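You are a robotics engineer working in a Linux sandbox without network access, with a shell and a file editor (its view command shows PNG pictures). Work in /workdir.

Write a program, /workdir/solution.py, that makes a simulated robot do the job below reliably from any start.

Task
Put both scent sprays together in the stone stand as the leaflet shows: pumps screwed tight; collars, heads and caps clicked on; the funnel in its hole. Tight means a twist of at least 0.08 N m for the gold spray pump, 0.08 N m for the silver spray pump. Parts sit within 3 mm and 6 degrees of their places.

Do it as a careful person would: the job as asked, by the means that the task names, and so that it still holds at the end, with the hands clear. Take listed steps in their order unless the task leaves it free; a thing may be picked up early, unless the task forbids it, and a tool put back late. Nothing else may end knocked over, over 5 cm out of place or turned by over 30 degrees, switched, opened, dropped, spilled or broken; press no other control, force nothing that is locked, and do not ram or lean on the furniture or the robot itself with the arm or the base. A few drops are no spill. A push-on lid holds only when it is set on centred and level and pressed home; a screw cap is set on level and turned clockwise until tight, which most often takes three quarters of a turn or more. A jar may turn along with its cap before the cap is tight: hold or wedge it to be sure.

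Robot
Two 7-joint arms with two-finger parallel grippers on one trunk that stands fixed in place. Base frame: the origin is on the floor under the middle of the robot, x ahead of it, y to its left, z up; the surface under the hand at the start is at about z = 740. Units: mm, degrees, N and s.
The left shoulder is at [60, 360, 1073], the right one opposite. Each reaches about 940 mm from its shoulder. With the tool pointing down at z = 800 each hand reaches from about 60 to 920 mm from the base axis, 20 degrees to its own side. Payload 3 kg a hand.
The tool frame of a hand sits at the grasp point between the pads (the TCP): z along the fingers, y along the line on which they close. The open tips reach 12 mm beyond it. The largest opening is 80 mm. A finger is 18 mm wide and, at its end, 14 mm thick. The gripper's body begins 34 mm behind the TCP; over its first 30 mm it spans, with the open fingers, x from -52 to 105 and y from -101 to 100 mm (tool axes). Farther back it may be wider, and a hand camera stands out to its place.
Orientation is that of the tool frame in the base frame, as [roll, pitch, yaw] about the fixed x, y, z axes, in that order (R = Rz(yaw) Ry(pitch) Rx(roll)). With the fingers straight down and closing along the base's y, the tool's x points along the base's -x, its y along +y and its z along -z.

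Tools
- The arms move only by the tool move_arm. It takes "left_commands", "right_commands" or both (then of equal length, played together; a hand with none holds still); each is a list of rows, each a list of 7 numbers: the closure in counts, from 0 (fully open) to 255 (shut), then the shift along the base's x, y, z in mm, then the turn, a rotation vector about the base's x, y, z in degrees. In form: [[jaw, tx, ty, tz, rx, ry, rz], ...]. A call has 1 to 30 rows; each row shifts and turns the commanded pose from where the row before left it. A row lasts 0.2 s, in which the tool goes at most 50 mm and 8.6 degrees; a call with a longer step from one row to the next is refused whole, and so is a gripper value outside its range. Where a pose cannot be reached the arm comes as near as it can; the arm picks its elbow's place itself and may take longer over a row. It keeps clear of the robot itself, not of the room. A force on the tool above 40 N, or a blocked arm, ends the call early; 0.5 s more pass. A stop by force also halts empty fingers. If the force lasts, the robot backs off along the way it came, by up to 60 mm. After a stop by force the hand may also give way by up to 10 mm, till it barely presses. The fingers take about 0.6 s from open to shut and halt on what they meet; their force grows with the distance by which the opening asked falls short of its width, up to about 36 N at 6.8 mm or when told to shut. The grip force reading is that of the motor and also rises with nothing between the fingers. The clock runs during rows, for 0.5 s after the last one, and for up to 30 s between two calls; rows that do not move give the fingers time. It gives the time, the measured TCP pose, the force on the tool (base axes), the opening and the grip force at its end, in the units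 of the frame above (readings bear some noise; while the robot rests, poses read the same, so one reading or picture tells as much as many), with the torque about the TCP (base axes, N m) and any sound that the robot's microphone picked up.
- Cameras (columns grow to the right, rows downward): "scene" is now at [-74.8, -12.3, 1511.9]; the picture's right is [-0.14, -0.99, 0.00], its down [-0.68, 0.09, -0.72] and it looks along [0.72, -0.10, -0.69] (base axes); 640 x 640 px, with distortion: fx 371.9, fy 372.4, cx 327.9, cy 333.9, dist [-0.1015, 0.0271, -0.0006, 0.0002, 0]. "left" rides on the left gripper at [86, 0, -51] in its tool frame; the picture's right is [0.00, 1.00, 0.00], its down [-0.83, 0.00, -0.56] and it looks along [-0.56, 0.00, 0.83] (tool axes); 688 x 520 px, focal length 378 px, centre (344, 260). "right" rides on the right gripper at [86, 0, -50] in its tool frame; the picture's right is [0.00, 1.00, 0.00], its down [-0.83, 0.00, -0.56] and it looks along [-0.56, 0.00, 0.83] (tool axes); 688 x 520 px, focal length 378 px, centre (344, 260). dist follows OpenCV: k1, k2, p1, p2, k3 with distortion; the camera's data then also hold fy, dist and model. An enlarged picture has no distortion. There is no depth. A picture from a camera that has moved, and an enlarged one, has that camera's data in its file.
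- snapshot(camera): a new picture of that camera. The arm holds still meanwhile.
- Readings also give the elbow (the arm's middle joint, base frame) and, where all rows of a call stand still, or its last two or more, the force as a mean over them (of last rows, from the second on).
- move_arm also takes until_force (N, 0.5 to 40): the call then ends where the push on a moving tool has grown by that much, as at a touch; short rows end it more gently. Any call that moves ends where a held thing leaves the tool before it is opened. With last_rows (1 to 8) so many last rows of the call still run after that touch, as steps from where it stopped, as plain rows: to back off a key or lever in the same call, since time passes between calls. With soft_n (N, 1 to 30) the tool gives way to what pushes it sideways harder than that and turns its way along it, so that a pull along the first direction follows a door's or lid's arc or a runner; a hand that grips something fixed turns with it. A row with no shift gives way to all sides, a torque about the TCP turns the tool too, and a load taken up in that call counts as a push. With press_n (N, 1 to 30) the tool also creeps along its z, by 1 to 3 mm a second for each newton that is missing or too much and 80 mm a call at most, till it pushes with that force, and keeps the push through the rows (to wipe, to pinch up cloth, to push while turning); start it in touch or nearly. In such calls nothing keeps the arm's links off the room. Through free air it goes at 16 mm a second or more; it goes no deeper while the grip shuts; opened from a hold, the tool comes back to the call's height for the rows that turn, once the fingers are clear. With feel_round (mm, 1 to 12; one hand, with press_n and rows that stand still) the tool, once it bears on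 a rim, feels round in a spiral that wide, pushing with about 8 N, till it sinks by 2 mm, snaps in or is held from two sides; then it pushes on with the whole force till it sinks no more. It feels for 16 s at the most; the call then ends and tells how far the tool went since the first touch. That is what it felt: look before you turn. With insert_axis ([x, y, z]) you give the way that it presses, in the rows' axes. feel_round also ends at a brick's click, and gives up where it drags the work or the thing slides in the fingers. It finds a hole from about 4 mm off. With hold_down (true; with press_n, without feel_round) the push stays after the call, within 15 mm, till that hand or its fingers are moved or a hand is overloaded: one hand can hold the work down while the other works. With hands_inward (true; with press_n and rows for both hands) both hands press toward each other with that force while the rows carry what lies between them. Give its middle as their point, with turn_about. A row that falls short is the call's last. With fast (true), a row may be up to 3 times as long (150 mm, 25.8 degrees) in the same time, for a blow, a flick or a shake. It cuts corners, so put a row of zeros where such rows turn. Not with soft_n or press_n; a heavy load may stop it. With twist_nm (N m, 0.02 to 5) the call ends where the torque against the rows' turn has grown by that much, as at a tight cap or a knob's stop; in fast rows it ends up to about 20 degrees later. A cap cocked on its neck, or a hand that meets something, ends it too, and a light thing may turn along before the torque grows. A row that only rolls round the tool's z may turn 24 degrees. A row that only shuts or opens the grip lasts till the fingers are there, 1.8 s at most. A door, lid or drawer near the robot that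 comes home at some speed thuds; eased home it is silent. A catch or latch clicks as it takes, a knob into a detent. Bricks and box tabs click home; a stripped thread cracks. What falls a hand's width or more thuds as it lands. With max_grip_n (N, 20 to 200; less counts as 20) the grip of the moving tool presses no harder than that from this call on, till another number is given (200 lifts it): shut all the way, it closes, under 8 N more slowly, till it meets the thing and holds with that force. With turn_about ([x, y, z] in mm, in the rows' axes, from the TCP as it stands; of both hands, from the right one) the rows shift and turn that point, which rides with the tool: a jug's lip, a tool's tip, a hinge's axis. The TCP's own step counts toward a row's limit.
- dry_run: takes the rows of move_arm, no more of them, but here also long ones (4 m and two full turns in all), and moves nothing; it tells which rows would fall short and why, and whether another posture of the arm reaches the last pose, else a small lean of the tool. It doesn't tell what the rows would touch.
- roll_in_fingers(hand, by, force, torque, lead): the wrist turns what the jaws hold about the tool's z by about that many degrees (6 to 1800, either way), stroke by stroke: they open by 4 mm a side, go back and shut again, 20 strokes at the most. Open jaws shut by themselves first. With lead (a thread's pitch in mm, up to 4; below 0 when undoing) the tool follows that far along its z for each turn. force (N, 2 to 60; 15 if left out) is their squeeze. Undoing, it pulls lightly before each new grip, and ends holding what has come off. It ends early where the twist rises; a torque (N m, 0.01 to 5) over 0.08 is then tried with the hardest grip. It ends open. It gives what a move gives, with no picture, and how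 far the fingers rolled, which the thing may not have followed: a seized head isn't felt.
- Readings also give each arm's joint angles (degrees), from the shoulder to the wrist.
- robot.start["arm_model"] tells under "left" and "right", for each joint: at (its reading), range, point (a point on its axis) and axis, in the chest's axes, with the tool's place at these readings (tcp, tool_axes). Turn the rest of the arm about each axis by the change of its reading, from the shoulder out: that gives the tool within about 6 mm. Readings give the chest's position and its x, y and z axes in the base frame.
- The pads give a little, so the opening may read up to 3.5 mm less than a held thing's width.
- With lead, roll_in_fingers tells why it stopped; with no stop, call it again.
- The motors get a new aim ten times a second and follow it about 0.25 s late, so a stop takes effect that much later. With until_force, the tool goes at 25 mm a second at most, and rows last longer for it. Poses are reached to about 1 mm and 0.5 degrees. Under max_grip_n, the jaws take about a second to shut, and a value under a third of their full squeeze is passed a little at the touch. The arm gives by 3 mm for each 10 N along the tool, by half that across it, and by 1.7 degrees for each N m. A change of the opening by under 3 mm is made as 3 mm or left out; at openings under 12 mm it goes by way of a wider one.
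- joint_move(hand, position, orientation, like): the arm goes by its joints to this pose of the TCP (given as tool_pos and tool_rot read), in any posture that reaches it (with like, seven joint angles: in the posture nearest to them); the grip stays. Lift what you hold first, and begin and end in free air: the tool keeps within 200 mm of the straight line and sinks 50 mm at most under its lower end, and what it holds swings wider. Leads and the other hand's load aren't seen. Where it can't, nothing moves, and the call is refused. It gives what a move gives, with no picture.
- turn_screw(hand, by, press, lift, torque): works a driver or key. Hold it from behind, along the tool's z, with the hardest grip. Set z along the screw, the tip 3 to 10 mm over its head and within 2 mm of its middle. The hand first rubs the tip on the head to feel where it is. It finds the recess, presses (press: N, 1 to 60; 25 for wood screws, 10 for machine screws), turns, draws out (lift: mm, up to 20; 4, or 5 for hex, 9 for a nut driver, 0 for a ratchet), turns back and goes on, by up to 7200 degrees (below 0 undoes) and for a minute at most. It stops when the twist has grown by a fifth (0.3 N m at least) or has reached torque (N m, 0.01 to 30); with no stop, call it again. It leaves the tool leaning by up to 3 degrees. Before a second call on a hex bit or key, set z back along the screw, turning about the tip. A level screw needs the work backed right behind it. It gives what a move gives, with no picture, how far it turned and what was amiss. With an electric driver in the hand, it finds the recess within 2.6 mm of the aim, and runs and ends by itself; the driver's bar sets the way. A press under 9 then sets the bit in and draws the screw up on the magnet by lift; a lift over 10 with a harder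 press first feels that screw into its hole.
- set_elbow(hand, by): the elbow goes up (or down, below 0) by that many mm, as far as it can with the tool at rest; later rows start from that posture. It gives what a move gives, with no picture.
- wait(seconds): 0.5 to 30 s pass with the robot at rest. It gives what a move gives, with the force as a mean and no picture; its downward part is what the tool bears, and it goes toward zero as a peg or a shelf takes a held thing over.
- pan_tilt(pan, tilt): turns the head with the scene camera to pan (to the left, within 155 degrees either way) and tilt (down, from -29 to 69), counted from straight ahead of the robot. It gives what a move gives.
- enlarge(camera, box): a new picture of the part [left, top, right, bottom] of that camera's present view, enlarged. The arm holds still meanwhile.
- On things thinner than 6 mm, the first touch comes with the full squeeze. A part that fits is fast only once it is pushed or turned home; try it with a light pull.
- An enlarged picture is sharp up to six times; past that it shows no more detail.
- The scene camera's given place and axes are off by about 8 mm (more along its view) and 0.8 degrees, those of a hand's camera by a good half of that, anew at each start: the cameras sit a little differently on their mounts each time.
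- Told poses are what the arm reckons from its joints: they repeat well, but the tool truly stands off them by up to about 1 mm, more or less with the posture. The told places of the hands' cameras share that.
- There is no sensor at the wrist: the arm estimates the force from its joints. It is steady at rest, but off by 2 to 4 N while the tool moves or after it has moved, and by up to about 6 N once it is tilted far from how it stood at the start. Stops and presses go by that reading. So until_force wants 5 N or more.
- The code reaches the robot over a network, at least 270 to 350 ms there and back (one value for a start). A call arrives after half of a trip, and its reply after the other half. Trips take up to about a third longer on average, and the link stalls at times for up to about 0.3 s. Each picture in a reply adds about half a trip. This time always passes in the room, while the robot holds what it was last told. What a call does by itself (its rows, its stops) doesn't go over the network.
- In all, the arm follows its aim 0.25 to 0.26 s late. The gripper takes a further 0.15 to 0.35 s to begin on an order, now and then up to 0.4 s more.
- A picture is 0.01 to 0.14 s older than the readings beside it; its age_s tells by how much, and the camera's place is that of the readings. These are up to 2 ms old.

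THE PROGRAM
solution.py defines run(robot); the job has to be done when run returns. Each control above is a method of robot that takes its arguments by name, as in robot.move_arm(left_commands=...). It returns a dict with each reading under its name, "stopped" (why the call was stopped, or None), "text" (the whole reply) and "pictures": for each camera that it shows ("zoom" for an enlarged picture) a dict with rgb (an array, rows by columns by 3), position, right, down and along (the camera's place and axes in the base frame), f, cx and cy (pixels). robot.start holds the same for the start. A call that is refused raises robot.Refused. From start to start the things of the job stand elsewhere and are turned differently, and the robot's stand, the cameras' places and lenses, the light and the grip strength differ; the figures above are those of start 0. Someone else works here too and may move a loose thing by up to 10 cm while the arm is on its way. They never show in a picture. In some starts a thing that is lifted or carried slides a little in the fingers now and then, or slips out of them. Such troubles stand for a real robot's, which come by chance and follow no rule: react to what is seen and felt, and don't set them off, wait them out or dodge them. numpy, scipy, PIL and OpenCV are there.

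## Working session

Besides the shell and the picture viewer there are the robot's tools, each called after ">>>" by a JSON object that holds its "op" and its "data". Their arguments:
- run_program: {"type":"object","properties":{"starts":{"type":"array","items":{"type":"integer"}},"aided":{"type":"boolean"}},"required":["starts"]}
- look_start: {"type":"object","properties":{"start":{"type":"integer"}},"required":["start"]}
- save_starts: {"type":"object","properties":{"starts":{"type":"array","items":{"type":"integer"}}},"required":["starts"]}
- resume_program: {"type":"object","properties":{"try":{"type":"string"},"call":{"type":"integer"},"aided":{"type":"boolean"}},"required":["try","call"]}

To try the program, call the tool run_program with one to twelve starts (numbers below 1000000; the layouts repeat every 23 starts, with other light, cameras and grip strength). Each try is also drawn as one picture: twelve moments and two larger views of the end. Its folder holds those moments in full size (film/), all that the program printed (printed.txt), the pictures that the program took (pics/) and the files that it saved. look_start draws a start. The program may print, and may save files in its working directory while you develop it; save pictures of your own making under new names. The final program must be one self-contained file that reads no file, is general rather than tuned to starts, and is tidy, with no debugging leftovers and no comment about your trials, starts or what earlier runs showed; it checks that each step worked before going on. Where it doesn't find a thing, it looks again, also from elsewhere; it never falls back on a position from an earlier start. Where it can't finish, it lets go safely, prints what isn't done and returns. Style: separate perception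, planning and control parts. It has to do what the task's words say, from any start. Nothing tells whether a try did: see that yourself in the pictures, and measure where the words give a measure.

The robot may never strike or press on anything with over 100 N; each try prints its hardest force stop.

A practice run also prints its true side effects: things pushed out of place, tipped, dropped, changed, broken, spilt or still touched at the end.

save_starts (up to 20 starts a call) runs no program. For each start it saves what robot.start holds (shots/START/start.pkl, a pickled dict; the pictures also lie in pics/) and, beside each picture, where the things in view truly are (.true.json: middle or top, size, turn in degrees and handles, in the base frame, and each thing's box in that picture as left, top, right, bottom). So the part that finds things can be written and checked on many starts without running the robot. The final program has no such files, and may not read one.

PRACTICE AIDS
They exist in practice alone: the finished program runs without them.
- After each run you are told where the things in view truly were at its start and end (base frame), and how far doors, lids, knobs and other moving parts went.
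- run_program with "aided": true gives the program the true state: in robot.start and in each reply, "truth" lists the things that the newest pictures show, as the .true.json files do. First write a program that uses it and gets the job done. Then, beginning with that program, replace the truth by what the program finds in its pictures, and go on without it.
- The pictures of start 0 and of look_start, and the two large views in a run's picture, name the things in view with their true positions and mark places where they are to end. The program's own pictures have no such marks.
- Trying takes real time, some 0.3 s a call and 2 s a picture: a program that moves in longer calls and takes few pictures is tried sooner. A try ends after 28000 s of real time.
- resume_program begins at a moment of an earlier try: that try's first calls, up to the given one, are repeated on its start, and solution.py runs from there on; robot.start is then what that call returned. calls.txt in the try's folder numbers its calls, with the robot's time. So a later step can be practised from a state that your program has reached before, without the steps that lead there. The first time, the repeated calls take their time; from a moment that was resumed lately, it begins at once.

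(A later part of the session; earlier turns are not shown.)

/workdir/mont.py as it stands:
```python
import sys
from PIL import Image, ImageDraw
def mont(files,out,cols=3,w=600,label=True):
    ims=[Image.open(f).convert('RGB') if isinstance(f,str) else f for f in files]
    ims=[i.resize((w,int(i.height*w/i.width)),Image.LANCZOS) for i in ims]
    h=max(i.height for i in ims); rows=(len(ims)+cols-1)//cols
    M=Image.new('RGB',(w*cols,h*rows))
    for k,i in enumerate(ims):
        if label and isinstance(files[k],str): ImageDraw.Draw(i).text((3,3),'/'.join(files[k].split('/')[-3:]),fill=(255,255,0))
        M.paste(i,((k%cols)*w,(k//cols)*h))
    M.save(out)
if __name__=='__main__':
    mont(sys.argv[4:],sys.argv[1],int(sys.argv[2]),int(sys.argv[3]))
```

```bash
cd /workdir; d=$(ls -d runs/* | tail -1); cat $d/printed.txt | grep -v '^left_\(con\|mom\|grip\|elb\)\|^chest\|^head' | cut -c1-700; ls $d/pics; cat $d/calls.txt
```

```text
/workdir/runs/003_start0 ['.link', 'solution.py', 'printed.txt', 'pics'] 2
--- move 0.85 s real ['stopped', 'text', 'time', 'left_tool_pos', 'left_tool_rot', 'left_contact_force', 'left_moment', 'left_gripper_width', 'left_grip_force', 'left_joint angles', 'left_elbow', 'right_tool_pos', 'right_tool_rot', 'right_contact_force', 'right_moment', 'right_gripper_width', 'right_grip_force', 'right_joint angles', 'right_elbow', "right joints allow a turn about the tool's z of", 'chest position', 'chest axes', 'head pan, tilt', 'pictures'] {}
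time: 1.7
left_tool_pos: [568.0, 318.2, 1061.7]
left_tool_rot: [180.0, 0.1, -179.9]
left_joint angles: [1.3, -5.8, 3.3, 126.8, 0.4, 58.9, 4.5]
right_tool_pos: [577.9, -244.1, 981.4]
right_tool_rot: [-180.0, 0.0, -179.9]
right_contact_force: [-0.1, 0.9, -0.9]
right_moment: [-0.23, 0.15, 0.03]
right_gripper_width: 79.9
right_grip_force: 0.0
right_joint angles: [7.6, 3.5, 5.1, 128.3, -0.4, 48.1, 12.8]
right_elbow: [160.1, -339.1, 1383.0]
right joints allow a turn about the tool's z of: [100.0, -220.0]
--- grip 0.87 s real ['stopped', 'text', 'time', 'left_tool_pos', 'left_tool_rot', 'left_contact_force', 'left_mean force', 'left_moment', 'left_gripper_width', 'left_grip_force', 'left_joint angles', 'left_elbow', 'right_tool_pos', 'right_tool_rot', 'right_contact_force', 'right_mean force', 'right_moment', 'right_gripper_width', 'right_grip_force', 'right_joint angles', 'right_elbow', "right joints allow a turn about the tool's z of", 'chest position', 'chest axes', 'head pan, tilt', 'pictures'] {}
time: 3.8
left_tool_pos: [568.2, 318.2, 1061.6]
left_tool_rot: [180.0, 0.1, -179.9]
left_mean force: [-0.05, 0.03, 0.02]
left_joint angles: [1.3, -5.8, 3.3, 126.8, 0.4, 58.9, 4.5]
right_tool_pos: [577.9, -244.2, 981.5]
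right_tool_rot: [-180.0, 0.0, -179.9]
right_contact_force: [0.0, 1.1, -1.3]
right_mean force: [-0.01, 1.11, -1.32]
right_moment: [-0.24, 0.15, 0.01]
right_gripper_width: 40.1
right_grip_force: 0.0
right_joint angles: [7.6, 3.5, 5.1, 128.4, -0.4, 48.1, 12.8]
right_elbow: [159.1, -339.0, 1382.9]
right joints allow a turn about the tool's z of: [100.0, -220.0]
--- snap 0.57 s real ['stopped', 'text', 'taken', 'pictures'] {'right': (520, 688, 3)}
taken
--- enl 0.56 s real ['stopped', 'text', '2.36 times; it has an f, cx and cy of its own', 'pictures'] {'zoom': (520, 688, 3)}
2.36 times; it has an f, cx and cy of its own
--- dry 0.47 s real ['stopped', 'text', 'right hand would fall short', 'pictures'] {}
right hand would fall short: row 1, 2 (row 1: the arm is stretched; short by 128.0 mm and 0.0 degrees; no clear posture reaches the last pose from here)
{'stopped': None, 'right hand would fall short': 'row 1, 2 (row 1: the arm is stretched; short by 128.0 mm and 0.0 degrees; no clear posture reaches the last pose from here)'}
--- dry 0.38 s real ['stopped', 'text', 'every row is in reach', 'pictures'] {}
every row is in reach
--- dry 0.43 s real ['stopped', 'text', 'right hand would fall short', 'pictures'] {}
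right hand would fall short: row 1 (row 1: joint 2, 7 at its end (1 is at the shoulder); short by 0.0 mm and 15.0 degrees; another posture of the arm reaches the last pose)
--- dry 0.49 s real ['stopped', 'text', 'left hand would fall short', 'pictures'] {}
left hand would fall short: row 1, 2 (row 1: joint 2, 7 at its end (1 is at the shoulder); short by 1.0 mm and 5.0 degrees; another posture of the arm reaches the last pose)
--- dry 0.21 s real ['stopped', 'text', 'every row is in reach', 'pictures'] {}
every row is in reach
--- wait 0.58 s real ['stopped', 'text', 'time', 'left_tool_pos', 'left_tool_rot', 'left_contact_force', 'left_mean force', 'left_moment', 'left_gripper_width', 'left_grip_force', 'left_joint angles', 'left_elbow', 'right_tool_pos', 'right_tool_rot', 'right_contact_force', 'right_mean force', 'right_moment', 'right_gripper_width', 'right_grip_force', 'right_joint angles', 'right_elbow', 'chest position', 'chest axes', 'head pan, tilt', 'pictures'] {}
time: 7.9
left_tool_pos: [568.2, 318.2, 1061.6]
left_tool_rot: [180.0, 0.1, -179.9]
left_mean force: [-0.08, 0.06, 0.01]
left_joint angles: [1.3, -5.8, 3.3, 126.8, 0.4, 58.9, 4.5]
right_tool_pos: [577.9, -244.2, 981.5]
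right_tool_rot: [-180.0, 0.0, -179.9]
right_contact_force: [-0.1, 1.2, -1.4]
right_mean force: [-0.09, 1.06, -1.34]
right_moment: [-0.25, 0.15, 0.01]
right_gripper_width: 40.1
right_grip_force: 0.1
right_joint angles: [7.6, 3.5, 5.1, 128.4, -0.4, 48.1, 12.8]
right_elbow: [159.1, -339.0, 1382.9]
--- jm 0.96 s real ['stopped', 'text', 'time', 'left_tool_pos', 'left_tool_rot', 'left_contact_force', 'left_moment', 'left_gripper_width', 'left_grip_force', 'left_joint angles', 'left_elbow', 'right_tool_pos', 'right_tool_rot', 'right_contact_force', 'right_moment', 'right_gripper_width', 'right_grip_force', 'right_joint angles', 'right_elbow', 'chest position', 'chest axes', 'head pan, tilt', 'pictures'] {}
time: 9.9
left_tool_pos: [449.9, 449.6, 999.8]
left_tool_rot: [-180.0, 0.2, -119.8]
left_joint angles: [-31.6, -21.2, 19.0, 151.3, 8.8, 49.0, 40.6]
right_tool_pos: [577.9, -244.0, 981.5]
right_tool_rot: [-180.0, 0.0, -179.9]
right_contact_force: [0.4, 0.8, -1.2]
right_moment: [-0.21, 0.16, 0.02]
right_gripper_width: 40.1
right_grip_force: 0.1
right_joint angles: [7.6, 3.5, 5.1, 128.4, -0.4, 48.1, 12.8]
right_elbow: [160.0, -339.0, 1382.9]
--- pt 0.61 s real ['stopped', 'text', 'time', 'left_tool_pos', 'left_tool_rot', 'left_contact_force', 'left_moment', 'left_gripper_width', 'left_grip_force', 'left_joint angles', 'left_elbow', 'right_tool_pos', 'right_tool_rot', 'right_contact_force', 'right_moment', 'right_gripper_width', 'right_grip_force', 'right_joint angles', 'right_elbow', 'chest position', 'chest axes', 'head pan, tilt', 'pictures'] {}
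time: 11.3
left_tool_pos: [450.0, 449.5, 1000.5]
left_tool_rot: [179.9, 0.2, -120.1]
left_joint angles: [-31.6, -21.2, 18.9, 151.2, 8.6, 49.2, 40.4]
right_tool_pos: [577.9, -244.2, 981.6]
right_tool_rot: [-180.0, 0.0, -179.9]
right_contact_force: [0.4, 0.9, -1.1]
right_moment: [-0.22, 0.17, 0.02]
right_gripper_width: 40.1
right_grip_force: 0.1
right_joint angles: [7.6, 3.5, 5.1, 128.4, -0.4, 48.1, 12.8]
right_elbow: [158.9, -338.8, 1383.0]
--- both 0.94 s real ['stopped', 'text', 'time', 'left_tool_pos', 'left_tool_rot', 'left_contact_force', 'left_mean force', 'left_moment', 'left_gripper_width', 'left_grip_force', 'left_joint angles', 'left_elbow', 'right_tool_pos', 'right_tool_rot', 'right_contact_force', 'right_mean force', 'right_moment', 'right_gripper_width', 'right_grip_force', 'right_joint angles', 'right_elbow', "left joints allow a turn about the tool's z of", "right joints allow a turn about the tool's z of", 'chest position', 'chest axes', 'head pan, tilt', 'pictures'] {}
time: 12.8
left_tool_pos: [449.9, 449.5, 1000.6]
left_tool_rot: [179.9, 0.2, -120.0]
left_mean force: [-0.08, 0.26, -0.79]
left_joint angles: [-31.6, -21.2, 18.9, 151.2, 8.6, 49.2, 40.4]
right_tool_pos: [577.9, -244.2, 981.5]
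right_tool_rot: [-180.0, 0.0, -179.9]
right_contact_force: [0.5, 1.0, -1.1]
right_mean force: [0.52, 0.94, -1.18]
right_moment: [-0.23, 0.18, 0.02]
right_gripper_width: 0.0
right_grip_force: 27.8
right_joint angles: [7.6, 3.5, 5.1, 128.4, -0.4, 48.1, 12.8]
right_elbow: [158.9, -338.8, 1383.0]
left joints allow a turn about the tool's z of: [300.0, -120.0]
right joints allow a turn about the tool's z of: [100.0, -220.0]
--- roll 0.65 s real ['stopped', 'text', 'time', 'left_tool_pos', 'left_tool_rot', 'left_contact_force', 'left_moment', 'left_gripper_width', 'left_grip_force', 'left_joint angles', 'left_elbow', 'right_tool_pos', 'right_tool_rot', 'right_contact_force', 'right_moment', 'right_gripper_width', 'right_grip_force', 'right_joint angles', 'right_elbow', "right joints allow a turn about the tool's z of", 'chest position', 'chest axes', 'head pan, tilt', 'pictures'] {}
time: 14.2
left_tool_pos: [449.9, 449.5, 1000.5]
left_tool_rot: [179.9, 0.2, -120.0]
left_joint angles: [-31.6, -21.2, 18.9, 151.2, 8.6, 49.2, 40.4]
right_tool_pos: [578.0, -244.3, 981.6]
right_tool_rot: [179.9, 0.0, -119.6]
right_contact_force: [-1.4, 0.5, -1.9]
right_moment: [-0.14, -0.03, -0.05]
right_gripper_width: 0.0
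right_grip_force: 27.5
right_joint angles: [5.7, 3.6, 6.9, 128.3, -0.5, 48.3, -47.4]
right_elbow: [160.0, -340.1, 1383.0]
right joints allow a turn about the tool's z of: [160.0, -160.0]
--- uf 0.64 s real ['stopped', 'text', 'time', 'left_tool_pos', 'left_tool_rot', 'left_contact_force', 'left_moment', 'left_gripper_width', 'left_grip_force', 'left_joint angles', 'left_elbow', 'right_tool_pos', 'right_tool_rot', 'right_contact_force', 'right_moment', 'right_gripper_width', 'right_grip_force', 'right_joint angles', 'right_elbow', "right joints allow a turn about the tool's z of", 'chest position', 'chest axes', 'head pan, tilt', 'pictures'] {}
time: 15.7
left_tool_pos: [449.9, 449.5, 1000.5]
left_tool_rot: [179.9, 0.2, -120.0]
left_joint angles: [-31.6, -21.2, 18.9, 151.2, 8.6, 49.2, 40.4]
right_tool_pos: [578.0, -244.2, 966.2]
right_tool_rot: [179.9, 0.0, -120.1]
right_contact_force: [-0.8, 1.2, -0.6]
right_moment: [-0.26, 0.0, -0.06]
right_gripper_width: 0.0
right_grip_force: 27.7
right_joint angles: [5.8, 5.0, 6.9, 129.1, -0.8, 46.1, -46.8]
right_elbow: [168.0, -339.0, 1380.7]
right joints allow a turn about the tool's z of: [160.0, -160.0]
--- elbow 1.1 s real ['stopped', 'text', 'time', 'left_tool_pos', 'left_tool_rot', 'left_contact_force', 'left_moment', 'left_gripper_width', 'left_grip_force', 'left_joint angles', 'left_elbow', 'right_tool_pos', 'right_tool_rot', 'right_contact_force', 'right_moment', 'right_gripper_width', 'right_grip_force', 'right_joint angles', 'right_elbow', 'chest position', 'chest axes', 'head pan, tilt', 'pictures'] {}
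time: 18.4
left_tool_pos: [450.2, 449.8, 1000.2]
left_tool_rot: [179.9, 0.2, -120.1]
left_joint angles: [-31.6, -21.1, 18.9, 151.2, 8.6, 49.2, 40.4]
right_tool_pos: [577.9, -244.3, 966.3]
right_tool_rot: [180.0, 0.0, -120.1]
right_contact_force: [0.0, 0.8, -0.3]
right_moment: [-0.12, 0.08, -0.04]
right_gripper_width: 0.0
right_grip_force: 28.2
right_joint angles: [-64.5, 25.5, 79.8, 127.5, -32.3, 52.4, -24.5]
right_elbow: [197.0, -460.0, 1351.9]
cpu 0.06788754463195801
000_left.json
000_left.png
000_right.json
000_right.png
000_scene.json
000_scene.png
003_right.json
003_right.png
004_zoom.json
004_zoom.png
1 1.7 s move_arm
2 3.8 s move_arm
3 4.1 s snapshot
4 4.6 s enlarge
5 5.1 s dry_run
6 5.5 s dry_run
7 5.8 s dry_run
8 6.2 s dry_run
9 6.5 s dry_run
10 7.9 s wait
11 9.9 s joint_move
12 11.3 s pan_tilt
13 12.8 s move_arm
14 14.2 s move_arm
15 15.7 s move_arm
16 18.4 s set_elbow
```

```bash
mkdir -p /workdir/dev && cd /workdir/dev && cat > xlib.py <<'EOF'
import numpy as np, pickle, time, math
from scipy.spatial.transform import Rotation as Rot
_log=open('log.txt','w')
def log(*a):
    print(*a,file=_log,flush=True)
def rz(d): return Rot.from_euler('z',d,degrees=True).as_matrix()
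def ry(d): return Rot.from_euler('y',d,degrees=True).as_matrix()
def rx(d): return Rot.from_euler('x',d,degrees=True).as_matrix()
DOWN=np.diag([-1.,1,-1])
def tool(yaw,tilt=0,side=0):
    "yaw 0: camera on the robot's side; tilt>0: fingers point outward (camera goes down)"
    return rz(yaw)@ry(-tilt)@rx(side)@DOWN
class X:
    def __init__(s,robot):
        s.r=robot; s.last=robot.start; s.jaw={h:int(round((80-robot.start[h+'_gripper_width'])/80*255)) if robot.start[h+'_grip_force']<5 else 255 for h in('left','right')}; s.shots=[]; s.truth=robot.start.get('truth')
    def pose(s,h):
        return np.array(s.last[h+'_tool_pos']),Rot.from_euler('xyz',s.last[h+'_tool_rot'],degrees=True).as_matrix()
    def call(s,name,tag='',**k):
        r=getattr(s.r,name)(**k)
        if 'truth' in r and r['truth']: s.truth=r['truth']
        if 'time' in r:
            s.last=r
            std=('tool_pos','tool_rot','contact_force','moment','gripper_width','grip_force','joint angles','elbow','mean force','chest position','chest axes','pan, tilt','time','text','pictures','truth','stopped',"tool's z of")
            hs=[h for h in('left','right') if h+'_commands' in k or k.get('hand')==h] or ['left','right']
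            log(f"[{r['time']}] {name} {tag}",*[f"{h[0]}: p{r[h+'_tool_pos']} r{r[h+'_tool_rot']} F{r[h+'_contact_force']} M{r[h+'_moment']} w{r[h+'_gripper_width']} g{r[h+'_grip_force']}" for h in hs],'STOP '+str(r['stopped']) if r['stopped'] else '',{a:b for a,b in r.items() if not a.endswith(std)} or '')
        return r
    def rows(s,h,p,R=None,step=40,astep=8):
        p0,R0=s.pose(h)
        d=np.asarray(p,float)-p0; w=np.zeros(3) if R is None else Rot.from_matrix(R@R0.T).as_rotvec(degrees=True)
        n=int(max(1,math.ceil(np.linalg.norm(d)/step),math.ceil(np.linalg.norm(w)/astep)))
        return [[s.jaw[h],*(d/n).tolist(),*(w/n).tolist()]]*n
    def go(s,h,p,R=None,step=40,tag='',**k):
        rows=s.rows(h,p,R,step)
        for i in range(0,len(rows),30): r=s.call('move_arm',tag,**{h+'_commands':rows[i:i+30]},**k)
        return r
    def by(s,h,d,step=40,**k): return s.go(h,s.pose(h)[0]+np.array(d,float),None,step,**k)
    def grip(s,h,mm,**k):
        s.jaw[h]=int(round(np.clip((80-mm)/80*255,0,255)))
        return s.call('move_arm','grip',**{h+'_commands':[[s.jaw[h],0,0,0,0,0,0]]},**k)
    def shot(s,cam,tag,box=None):
        r=s.call('snapshot',camera=cam) if box is None else s.call('enlarge',camera=cam,box=[int(round(b)) for b in box])
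        p=dict(r['pictures'][cam if box is None else 'zoom']); p.update(tag=tag,cam=cam,state={k:v for k,v in s.last.items() if k not in('pictures','text','arm_model')},truth=r.get('truth'))
        s.shots.append(p); return p
    def zoom_at(s,h,pt,mm,tag):
        p,R=s.pose(h); c=p+R@np.array([86,0,-51.]); A=np.array([[0,1,0],[-.827,0,-.563],[-.563,0,.827]])@R.T
        q=A@(np.array(pt)-c); u,v=344+378*q[0]/q[2],260+378*q[1]/q[2]; r=max(378*mm/2/q[2],44)
        return s.shot(h,tag,[max(0,u-r*1.323),max(0,v-r),min(688,u+r*1.323),min(520,v+r)])
    def save(s): pickle.dump(s.shots,open('shots.pkl','wb'))
    def thing(s,n,truth=None): return [t for t in (truth or s.truth) if t['name']==n][0]
EOF
cat > ../mk.sh <<'EOF'
#!/bin/bash
cat /workdir/dev/xlib.py /workdir/dev/$1 > /workdir/solution.py
EOF
chmod +x ../mk.sh
cat > e1.py <<'EOF'
def run(robot):
    x=X(robot); T=robot.start['truth']
    c=lambda n: np.array(x.thing(n,T)['centre'])
    def look(h,pt,yaw,tag,mm,tilt=0,dist=190):
        R=tool(yaw,tilt); cam=np.array([86,0,-51.]); al=np.array([-.563,0,.827])
        d=al*np.cos(np.radians(8))-np.array([-.827,0,-.563])*np.sin(np.radians(8))
        p=pt-R@(cam+d*dist)
        x.go(h,p,R,tag=tag); x.shot(h,tag); x.zoom_at(h,pt,mm,tag+'_z')
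    x.go('right',[450,-400,1000],tool(0))
    for yaw in(-60,0,60,110): look('left',c('stone stand'),yaw,'stand',170,dist=230)
    x.go('left',[560,200,950],tool(0))
    for yaw in(-50,30): look('left',c('gold collar'),yaw,'collar',50,dist=170)
    look('left',c('gold collar'),10,'collar',50,tilt=25,dist=230)
    x.go('left',[560,200,950],tool(0))
    for yaw in(-50,20): look('left',c('blue flacon'),yaw,'flacon',100,dist=200)
    look('left',c('blue flacon'),-61,'flacon',100,tilt=25,dist=240)
    x.go('left',[450,400,1000],tool(0))
    x.go('right',[500,-290,950],tool(0))
    for yaw,t in((-9,0),(-9,-25),(60,0)): look('right',c('gold spray pump'),yaw,'pump',80,dist=170,tilt=t)
    x.go('right',[500,-290,950],tool(0))
    for yaw,t in((0,0),(0,20),(50,0)): look('right',c('little funnel'),yaw,'funnel',60,dist=200,tilt=t)
    for yaw,t in((0,0),(0,20)): look('right',c('blue flacon cap'),yaw,'cap',60,dist=240,tilt=t)
    for yaw,t in((20,0),(20,20)): look('right',c('gold spray head'),yaw,'head',40,dist=240,tilt=t)
    x.go('right',[500,-290,950],tool(0))
    # hand shapes
    x.go('left',[500,120,1000],tool(-90,70))
    x.go('right',[500,-200,1050],tool(0)); x.shot('left','handside'); x.shot('scene','hand')
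    x.go('right',[500,-200,1050],tool(90)); x.shot('left','handfront'); x.shot('scene','hand')
    x.grip('right',20); x.shot('left','handfront'); x.shot('right','self20'); x.grip('right',0); x.shot('right','self0')
    x.save()
EOF
../mk.sh e1.py
```

```text
(no output)
```

>>> {"op": "run_program", "data": {"starts": [0], "aided": true}}

```text
start 0: the program ran to its end; ended at 101 s after 79 calls; force stops 0; side effects: none; picture: runs/004_start0/film.png
truly, at the start (base frame, mm): stone stand middle [458.0, 128.0, 753.0], turned 124.0 degrees; pink flacon middle [565.0, -83.0, 777.0], turned -10.0 degrees; blue flacon middle [657.0, 56.0, 777.0], turned -151.0 degrees; little funnel middle [735.0, -325.0, 800.0], turned -90.0 degrees; gold spray pump middle [551.0, -290.0, 751.0], turned 81.0 degrees; gold collar middle [718.0, 211.0, 747.0], turned -94.0 degrees; gold spray head middle [766.0, -63.0, 748.0], turned -113.0 degrees; red flacon cap middle [667.0, -328.0, 758.0], turned 179.0 degrees; silver spray pump middle [474.0, -73.0, 751.0], turned 10.0 degrees; silver collar middle [804.0, 332.0, 747.0], turned -63.0 degrees; silver spray head middle [745.0, 102.0, 748.0], turned 163.0 degrees; blue flacon cap middle [707.0, -141.0, 758.0], turned 92.0 degrees; scent spray leaflet middle [918.0, -95.0, 873.0], turned -88.0 degrees
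truly, at the end (base frame, mm): stone stand middle [458.0, 128.0, 753.0], turned 124.0 degrees; pink flacon middle [565.0, -83.0, 777.0], turned -10.0 degrees; blue flacon middle [657.0, 56.0, 777.0], turned -151.0 degrees; little funnel middle [735.0, -325.0, 800.0], turned -90.0 degrees; gold spray pump middle [551.0, -290.0, 751.0], turned 81.0 degrees; gold collar middle [718.0, 211.0, 747.0], turned -94.0 degrees; gold spray head middle [766.0, -63.0, 748.0], turned -113.0 degrees; red flacon cap middle [667.0, -328.0, 758.0], turned 179.0 degrees; silver spray pump middle [474.0, -73.0, 751.0], turned 10.0 degrees; silver collar middle [804.0, 332.0, 747.0], turned -63.0 degrees; silver spray head middle [745.0, 102.0, 748.0], turned 163.0 degrees; blue flacon cap middle [707.0, -141.0, 758.0], turned 92.0 degrees
```

```bash
cd /workdir; cat > show.py <<'EOF'
import sys,pickle,glob,re
from PIL import Image, ImageDraw
from mont import mont
d=sys.argv[1] if sys.argv[1]!='-' else sorted(glob.glob('runs/*'))[-1]
S=pickle.load(open(d+'/shots.pkl','rb')); ims=[]
for i,p in enumerate(S):
    if re.search(sys.argv[2],p['tag']):
        im=Image.fromarray(p['rgb']); ImageDraw.Draw(im).text((3,3),f"{i} {p['tag']}",fill=(255,0,0),font_size=22); ims.append(im)
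mont(ims,'tmp/m.png',int(sys.argv[3]),int(sys.argv[4]))
EOF
d=$(ls -d runs/* | tail -1); grep -c . $d/log.txt; grep -v '}*[0-9] *$' $d/log.txt | cut -c1-300|head; python3 show.py - '_z' 5 390
```

```text
32
```

View /workdir/tmp/m.png

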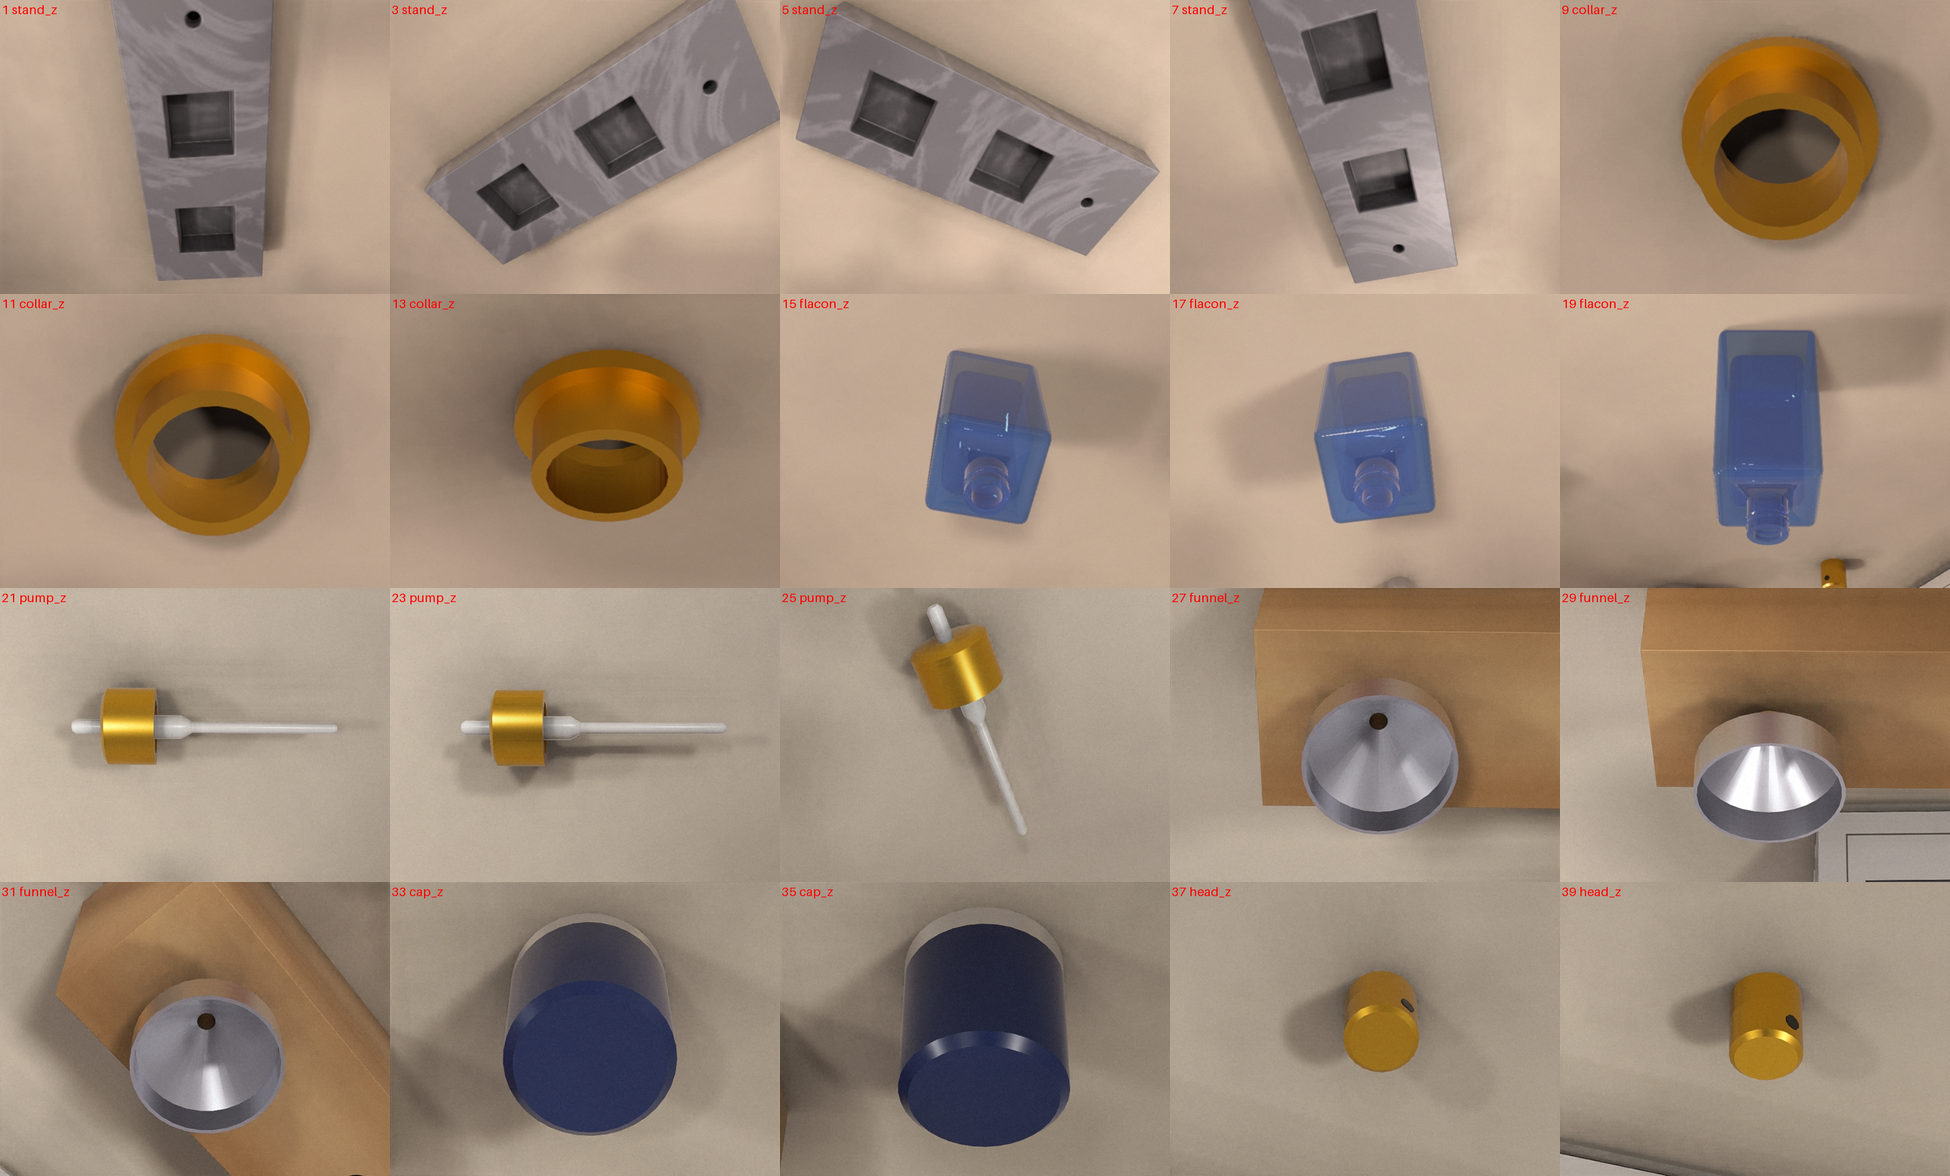

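```bash
cd /workdir; python3 show.py - 'hand|self' 4 490; d=$(ls -d runs/* | tail -1); tail -8 $d/log.txt | cut -c1-200
```

```text
[78.9] move_arm head r: p[746.7, -68.8, 910.7] r[179.8, -0.2, -159.9] F[-1.1, 1.3, -0.6] M[-0.26, -0.09, 0.04] w79.9 g0.1  
[81.4] move_arm head r: p[694.9, -89.0, 896.1] r[-179.8, 20.4, -160.1] F[-1.8, 1.1, -0.9] M[-0.17, -0.34, -0.12] w79.9 g0.0  
[84.8] move_arm  r: p[499.4, -289.6, 949.8] r[179.6, -0.1, -179.8] F[0.8, 1.0, -0.5] M[-0.23, 0.07, -0.02] w79.9 g0.1  
[88.5] move_arm  l: p[499.2, 119.6, 1000.2] r[-179.9, 70.0, 89.8] F[0.2, 1.5, -0.6] M[-0.07, 0.0, 0.34] w79.9 g0.0  
[90.2] move_arm  r: p[500.0, -200.6, 1049.5] r[-180.0, 0.0, -179.9] F[0.2, 1.9, -1.3] M[-0.2, 0.08, -0.03] w79.9 g0.0  
[94.7] move_arm  r: p[500.7, -200.5, 1050.2] r[179.8, -0.1, -89.9] F[0.1, 1.2, -0.5] M[-0.18, 0.1, -0.05] w79.9 g0.1  
[97.4] move_arm grip r: p[500.8, -200.6, 1050.2] r[179.8, -0.1, -90.2] F[0.1, 1.0, -0.4] M[-0.16, 0.1, -0.04] w19.9 g0.1  
[100.0] move_arm grip r: p[500.8, -200.6, 1050.2] r[179.8, -0.1, -90.2] F[0.0, 1.1, -0.4] M[-0.17, 0.09, -0.04] w0.0 g28.0  
```

View /workdir/tmp/m.png

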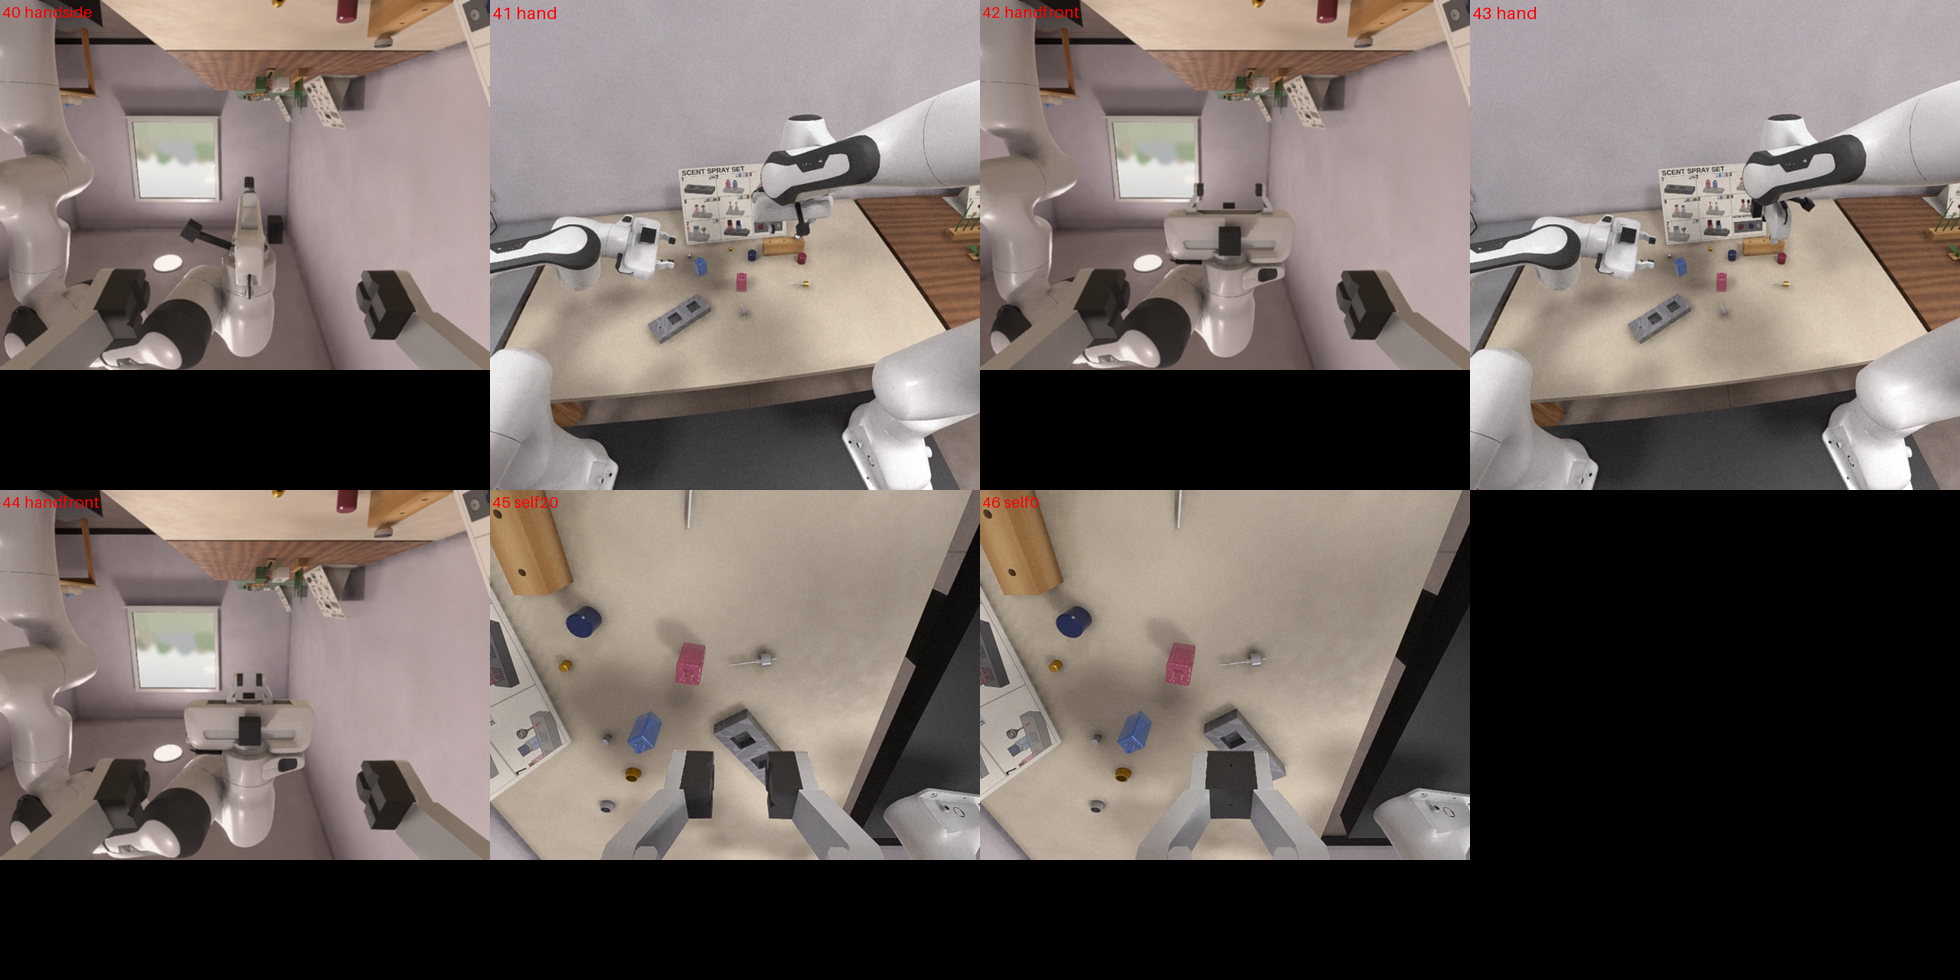

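```bash
cd /workdir/dev && cat > e2.py <<'EOF'
def run(robot):
    x=X(robot); T=robot.start['truth']
    x.go('left',[500,150,1000],tool(-90,90))
    x.go('right',[500,-200,1050],tool(0))
    x.go('left',[500,50,1086],tool(-90,56))
    x.go('right',[500,-200,1030],tool(0))
    x.zoom_at('left',[490,-200,1110],260,'side'); x.zoom_at('left',[500,-200,1040],70,'sidez')
    x.go('right',[500,-200,1030],tool(90))
    x.zoom_at('left',[500,-200,1110],260,'front'); x.zoom_at('left',[500,-200,1040],100,'frontz')
    x.go('right',[500,-200,1030],tool(45));x.zoom_at('left',[500,-200,1040],80,'obl')
    x.shot('right','pad',[100,340,260,480]);
    x.save()
EOF
../mk.sh e2.py; cd ..; cat > tmp/b.py <<'EOF'
import pickle,numpy as np,cv2
S=pickle.load(open('runs/004_start0/shots.pkl','rb'))
def proj(p,P):
    q=(P-p['position'])@np.array([p['right'],p['down'],p['along']]).T
    return np.stack([p['cx']+p['f']*q[...,0]/q[...,2],p['cy']+p['f']*q[...,1]/q[...,2]],-1)
a=np.radians(124); ex=np.array([np.cos(a),np.sin(a),0]); ey=np.array([-np.sin(a),np.cos(a),0])
out=[]
for i in (3,5):
    u,v=np.meshgrid(np.arange(-110,110,1/8),np.arange(-50,50,1/8))
    P=np.array([458,128,766])+u[...,None]*ex+v[...,None]*ey
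    m=proj(S[i],P).astype(np.float32)
    im=cv2.remap(S[i]['rgb'],m[...,0],m[...,1],cv2.INTER_CUBIC)
    for k in range(-110,110,10): cv2.line(im,((k+110)*8,390),((k+110)*8,410),(255,0,0)); cv2.putText(im,str(k),((k+110)*8,385),0,.4,(255,0,0))
    for k in range(-50,50,10): cv2.line(im,(870,(k+50)*8),(890,(k+50)*8),(255,0,0))
    out.append(im)
cv2.imwrite('tmp/m.png',np.vstack(out)[...,::-1])
EOF
python3 tmp/b.py
```

```text
(no output)
```

View /workdir/tmp/m.png

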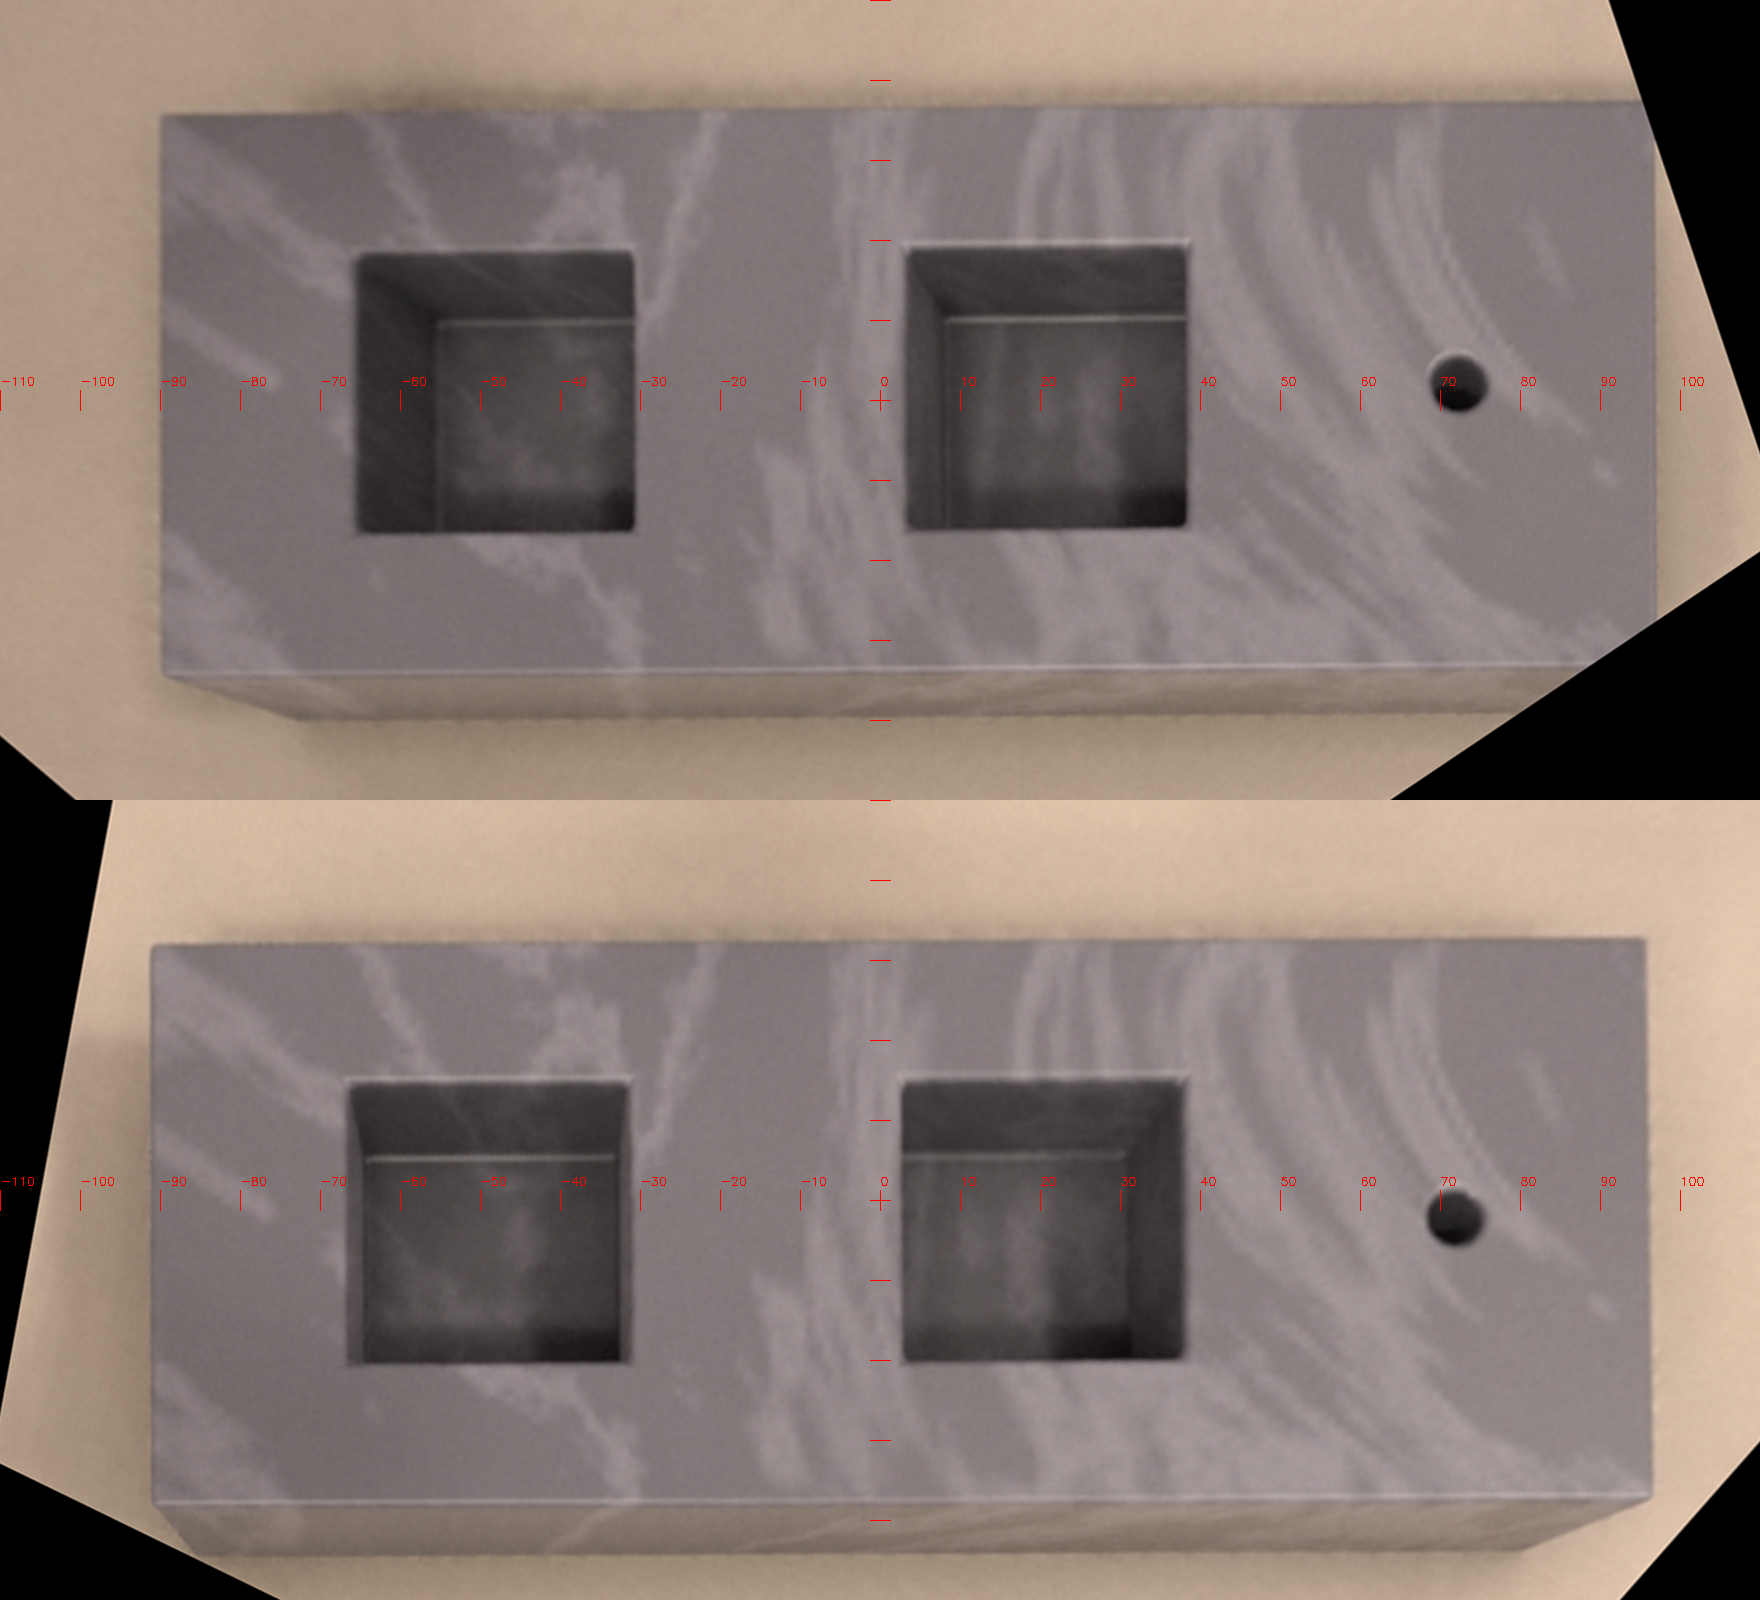

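>>> {"op": "run_program", "data": {"starts": [0], "aided": true}}

```text
start 0: the program ran to its end; ended at 17 s after 12 calls; force stops 0; side effects: none; picture: runs/005_start0/film.png
truly, at the start (base frame, mm): stone stand middle [458.0, 128.0, 753.0], turned 124.0 degrees; pink flacon middle [565.0, -83.0, 777.0], turned -10.0 degrees; blue flacon middle [657.0, 56.0, 777.0], turned -151.0 degrees; little funnel middle [735.0, -325.0, 800.0], turned -90.0 degrees; gold spray pump middle [551.0, -290.0, 751.0], turned 81.0 degrees; gold collar middle [718.0, 211.0, 747.0], turned -94.0 degrees; gold spray head middle [766.0, -63.0, 748.0], turned -113.0 degrees; red flacon cap middle [667.0, -328.0, 758.0], turned 179.0 degrees; silver spray pump middle [474.0, -73.0, 751.0], turned 10.0 degrees; silver collar middle [804.0, 332.0, 747.0], turned -63.0 degrees; silver spray head middle [745.0, 102.0, 748.0], turned 163.0 degrees; blue flacon cap middle [707.0, -141.0, 758.0], turned 92.0 degrees; scent spray leaflet middle [918.0, -95.0, 873.0], turned -88.0 degrees
truly, at the end (base frame, mm): stone stand middle [458.0, 128.0, 753.0], turned 124.0 degrees; pink flacon middle [565.0, -83.0, 777.0], turned -10.0 degrees; blue flacon middle [657.0, 56.0, 777.0], turned -151.0 degrees; little funnel middle [735.0, -325.0, 800.0], turned -90.0 degrees; gold spray pump middle [551.0, -290.0, 751.0], turned 81.0 degrees; gold collar middle [718.0, 211.0, 747.0], turned -94.0 degrees; gold spray head middle [766.0, -63.0, 748.0], turned -113.0 degrees; red flacon cap middle [667.0, -328.0, 758.0], turned 179.0 degrees; silver spray pump middle [474.0, -73.0, 751.0], turned 10.0 degrees; silver collar middle [804.0, 332.0, 747.0], turned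 -63.0 degrees; silver spray head middle [745.0, 102.0, 748.0], turned 163.0 degrees; blue flacon cap middle [707.0, -141.0, 758.0], turned 92.0 degrees
```

```bash
cd /workdir; python3 show.py - '.' 3 660; cp tmp/m.png tmp/m2.png; python3 - <<'EOF'
import pickle,glob
S=pickle.load(open(sorted(glob.glob('runs/*'))[-1]+'/shots.pkl','rb'))
for p in S: print(p['tag'],p['position'],p['along'],p['f'],p['cx'],p['cy'],p['state']['right_tool_pos'])
EOF
```

```text
side [ 500.6  139.  1043.5] [-0.0019 -1.      0.0074] 683.2 363.0 130.0 [499.2, -200.2, 1030.0]
sidez [ 500.6  139.  1043.6] [-0.0019 -1.      0.0074] 2236.0 344.0 295.5 [499.2, -200.2, 1030.0]
front [ 500.6  139.  1043.6] [-0.0019 -1.      0.0074] 683.2 343.1 130.0 [500.8, -199.9, 1030.3]
frontz [ 500.6  139.  1043.6] [-0.0019 -1.      0.0074] 1772.7 344.0 285.8 [500.8, -199.9, 1030.3]
obl [ 500.6  138.9 1043.6] [-0.002  -1.      0.0074] 2206.3 344.0 292.1 [500.3, -200.1, 1030.0]
pad [ 438.5 -260.4 1081. ] [ 0.3989  0.3956 -0.8273] 1405.5 953.1 -297.1 [500.3, -200.1, 1030.0]
```

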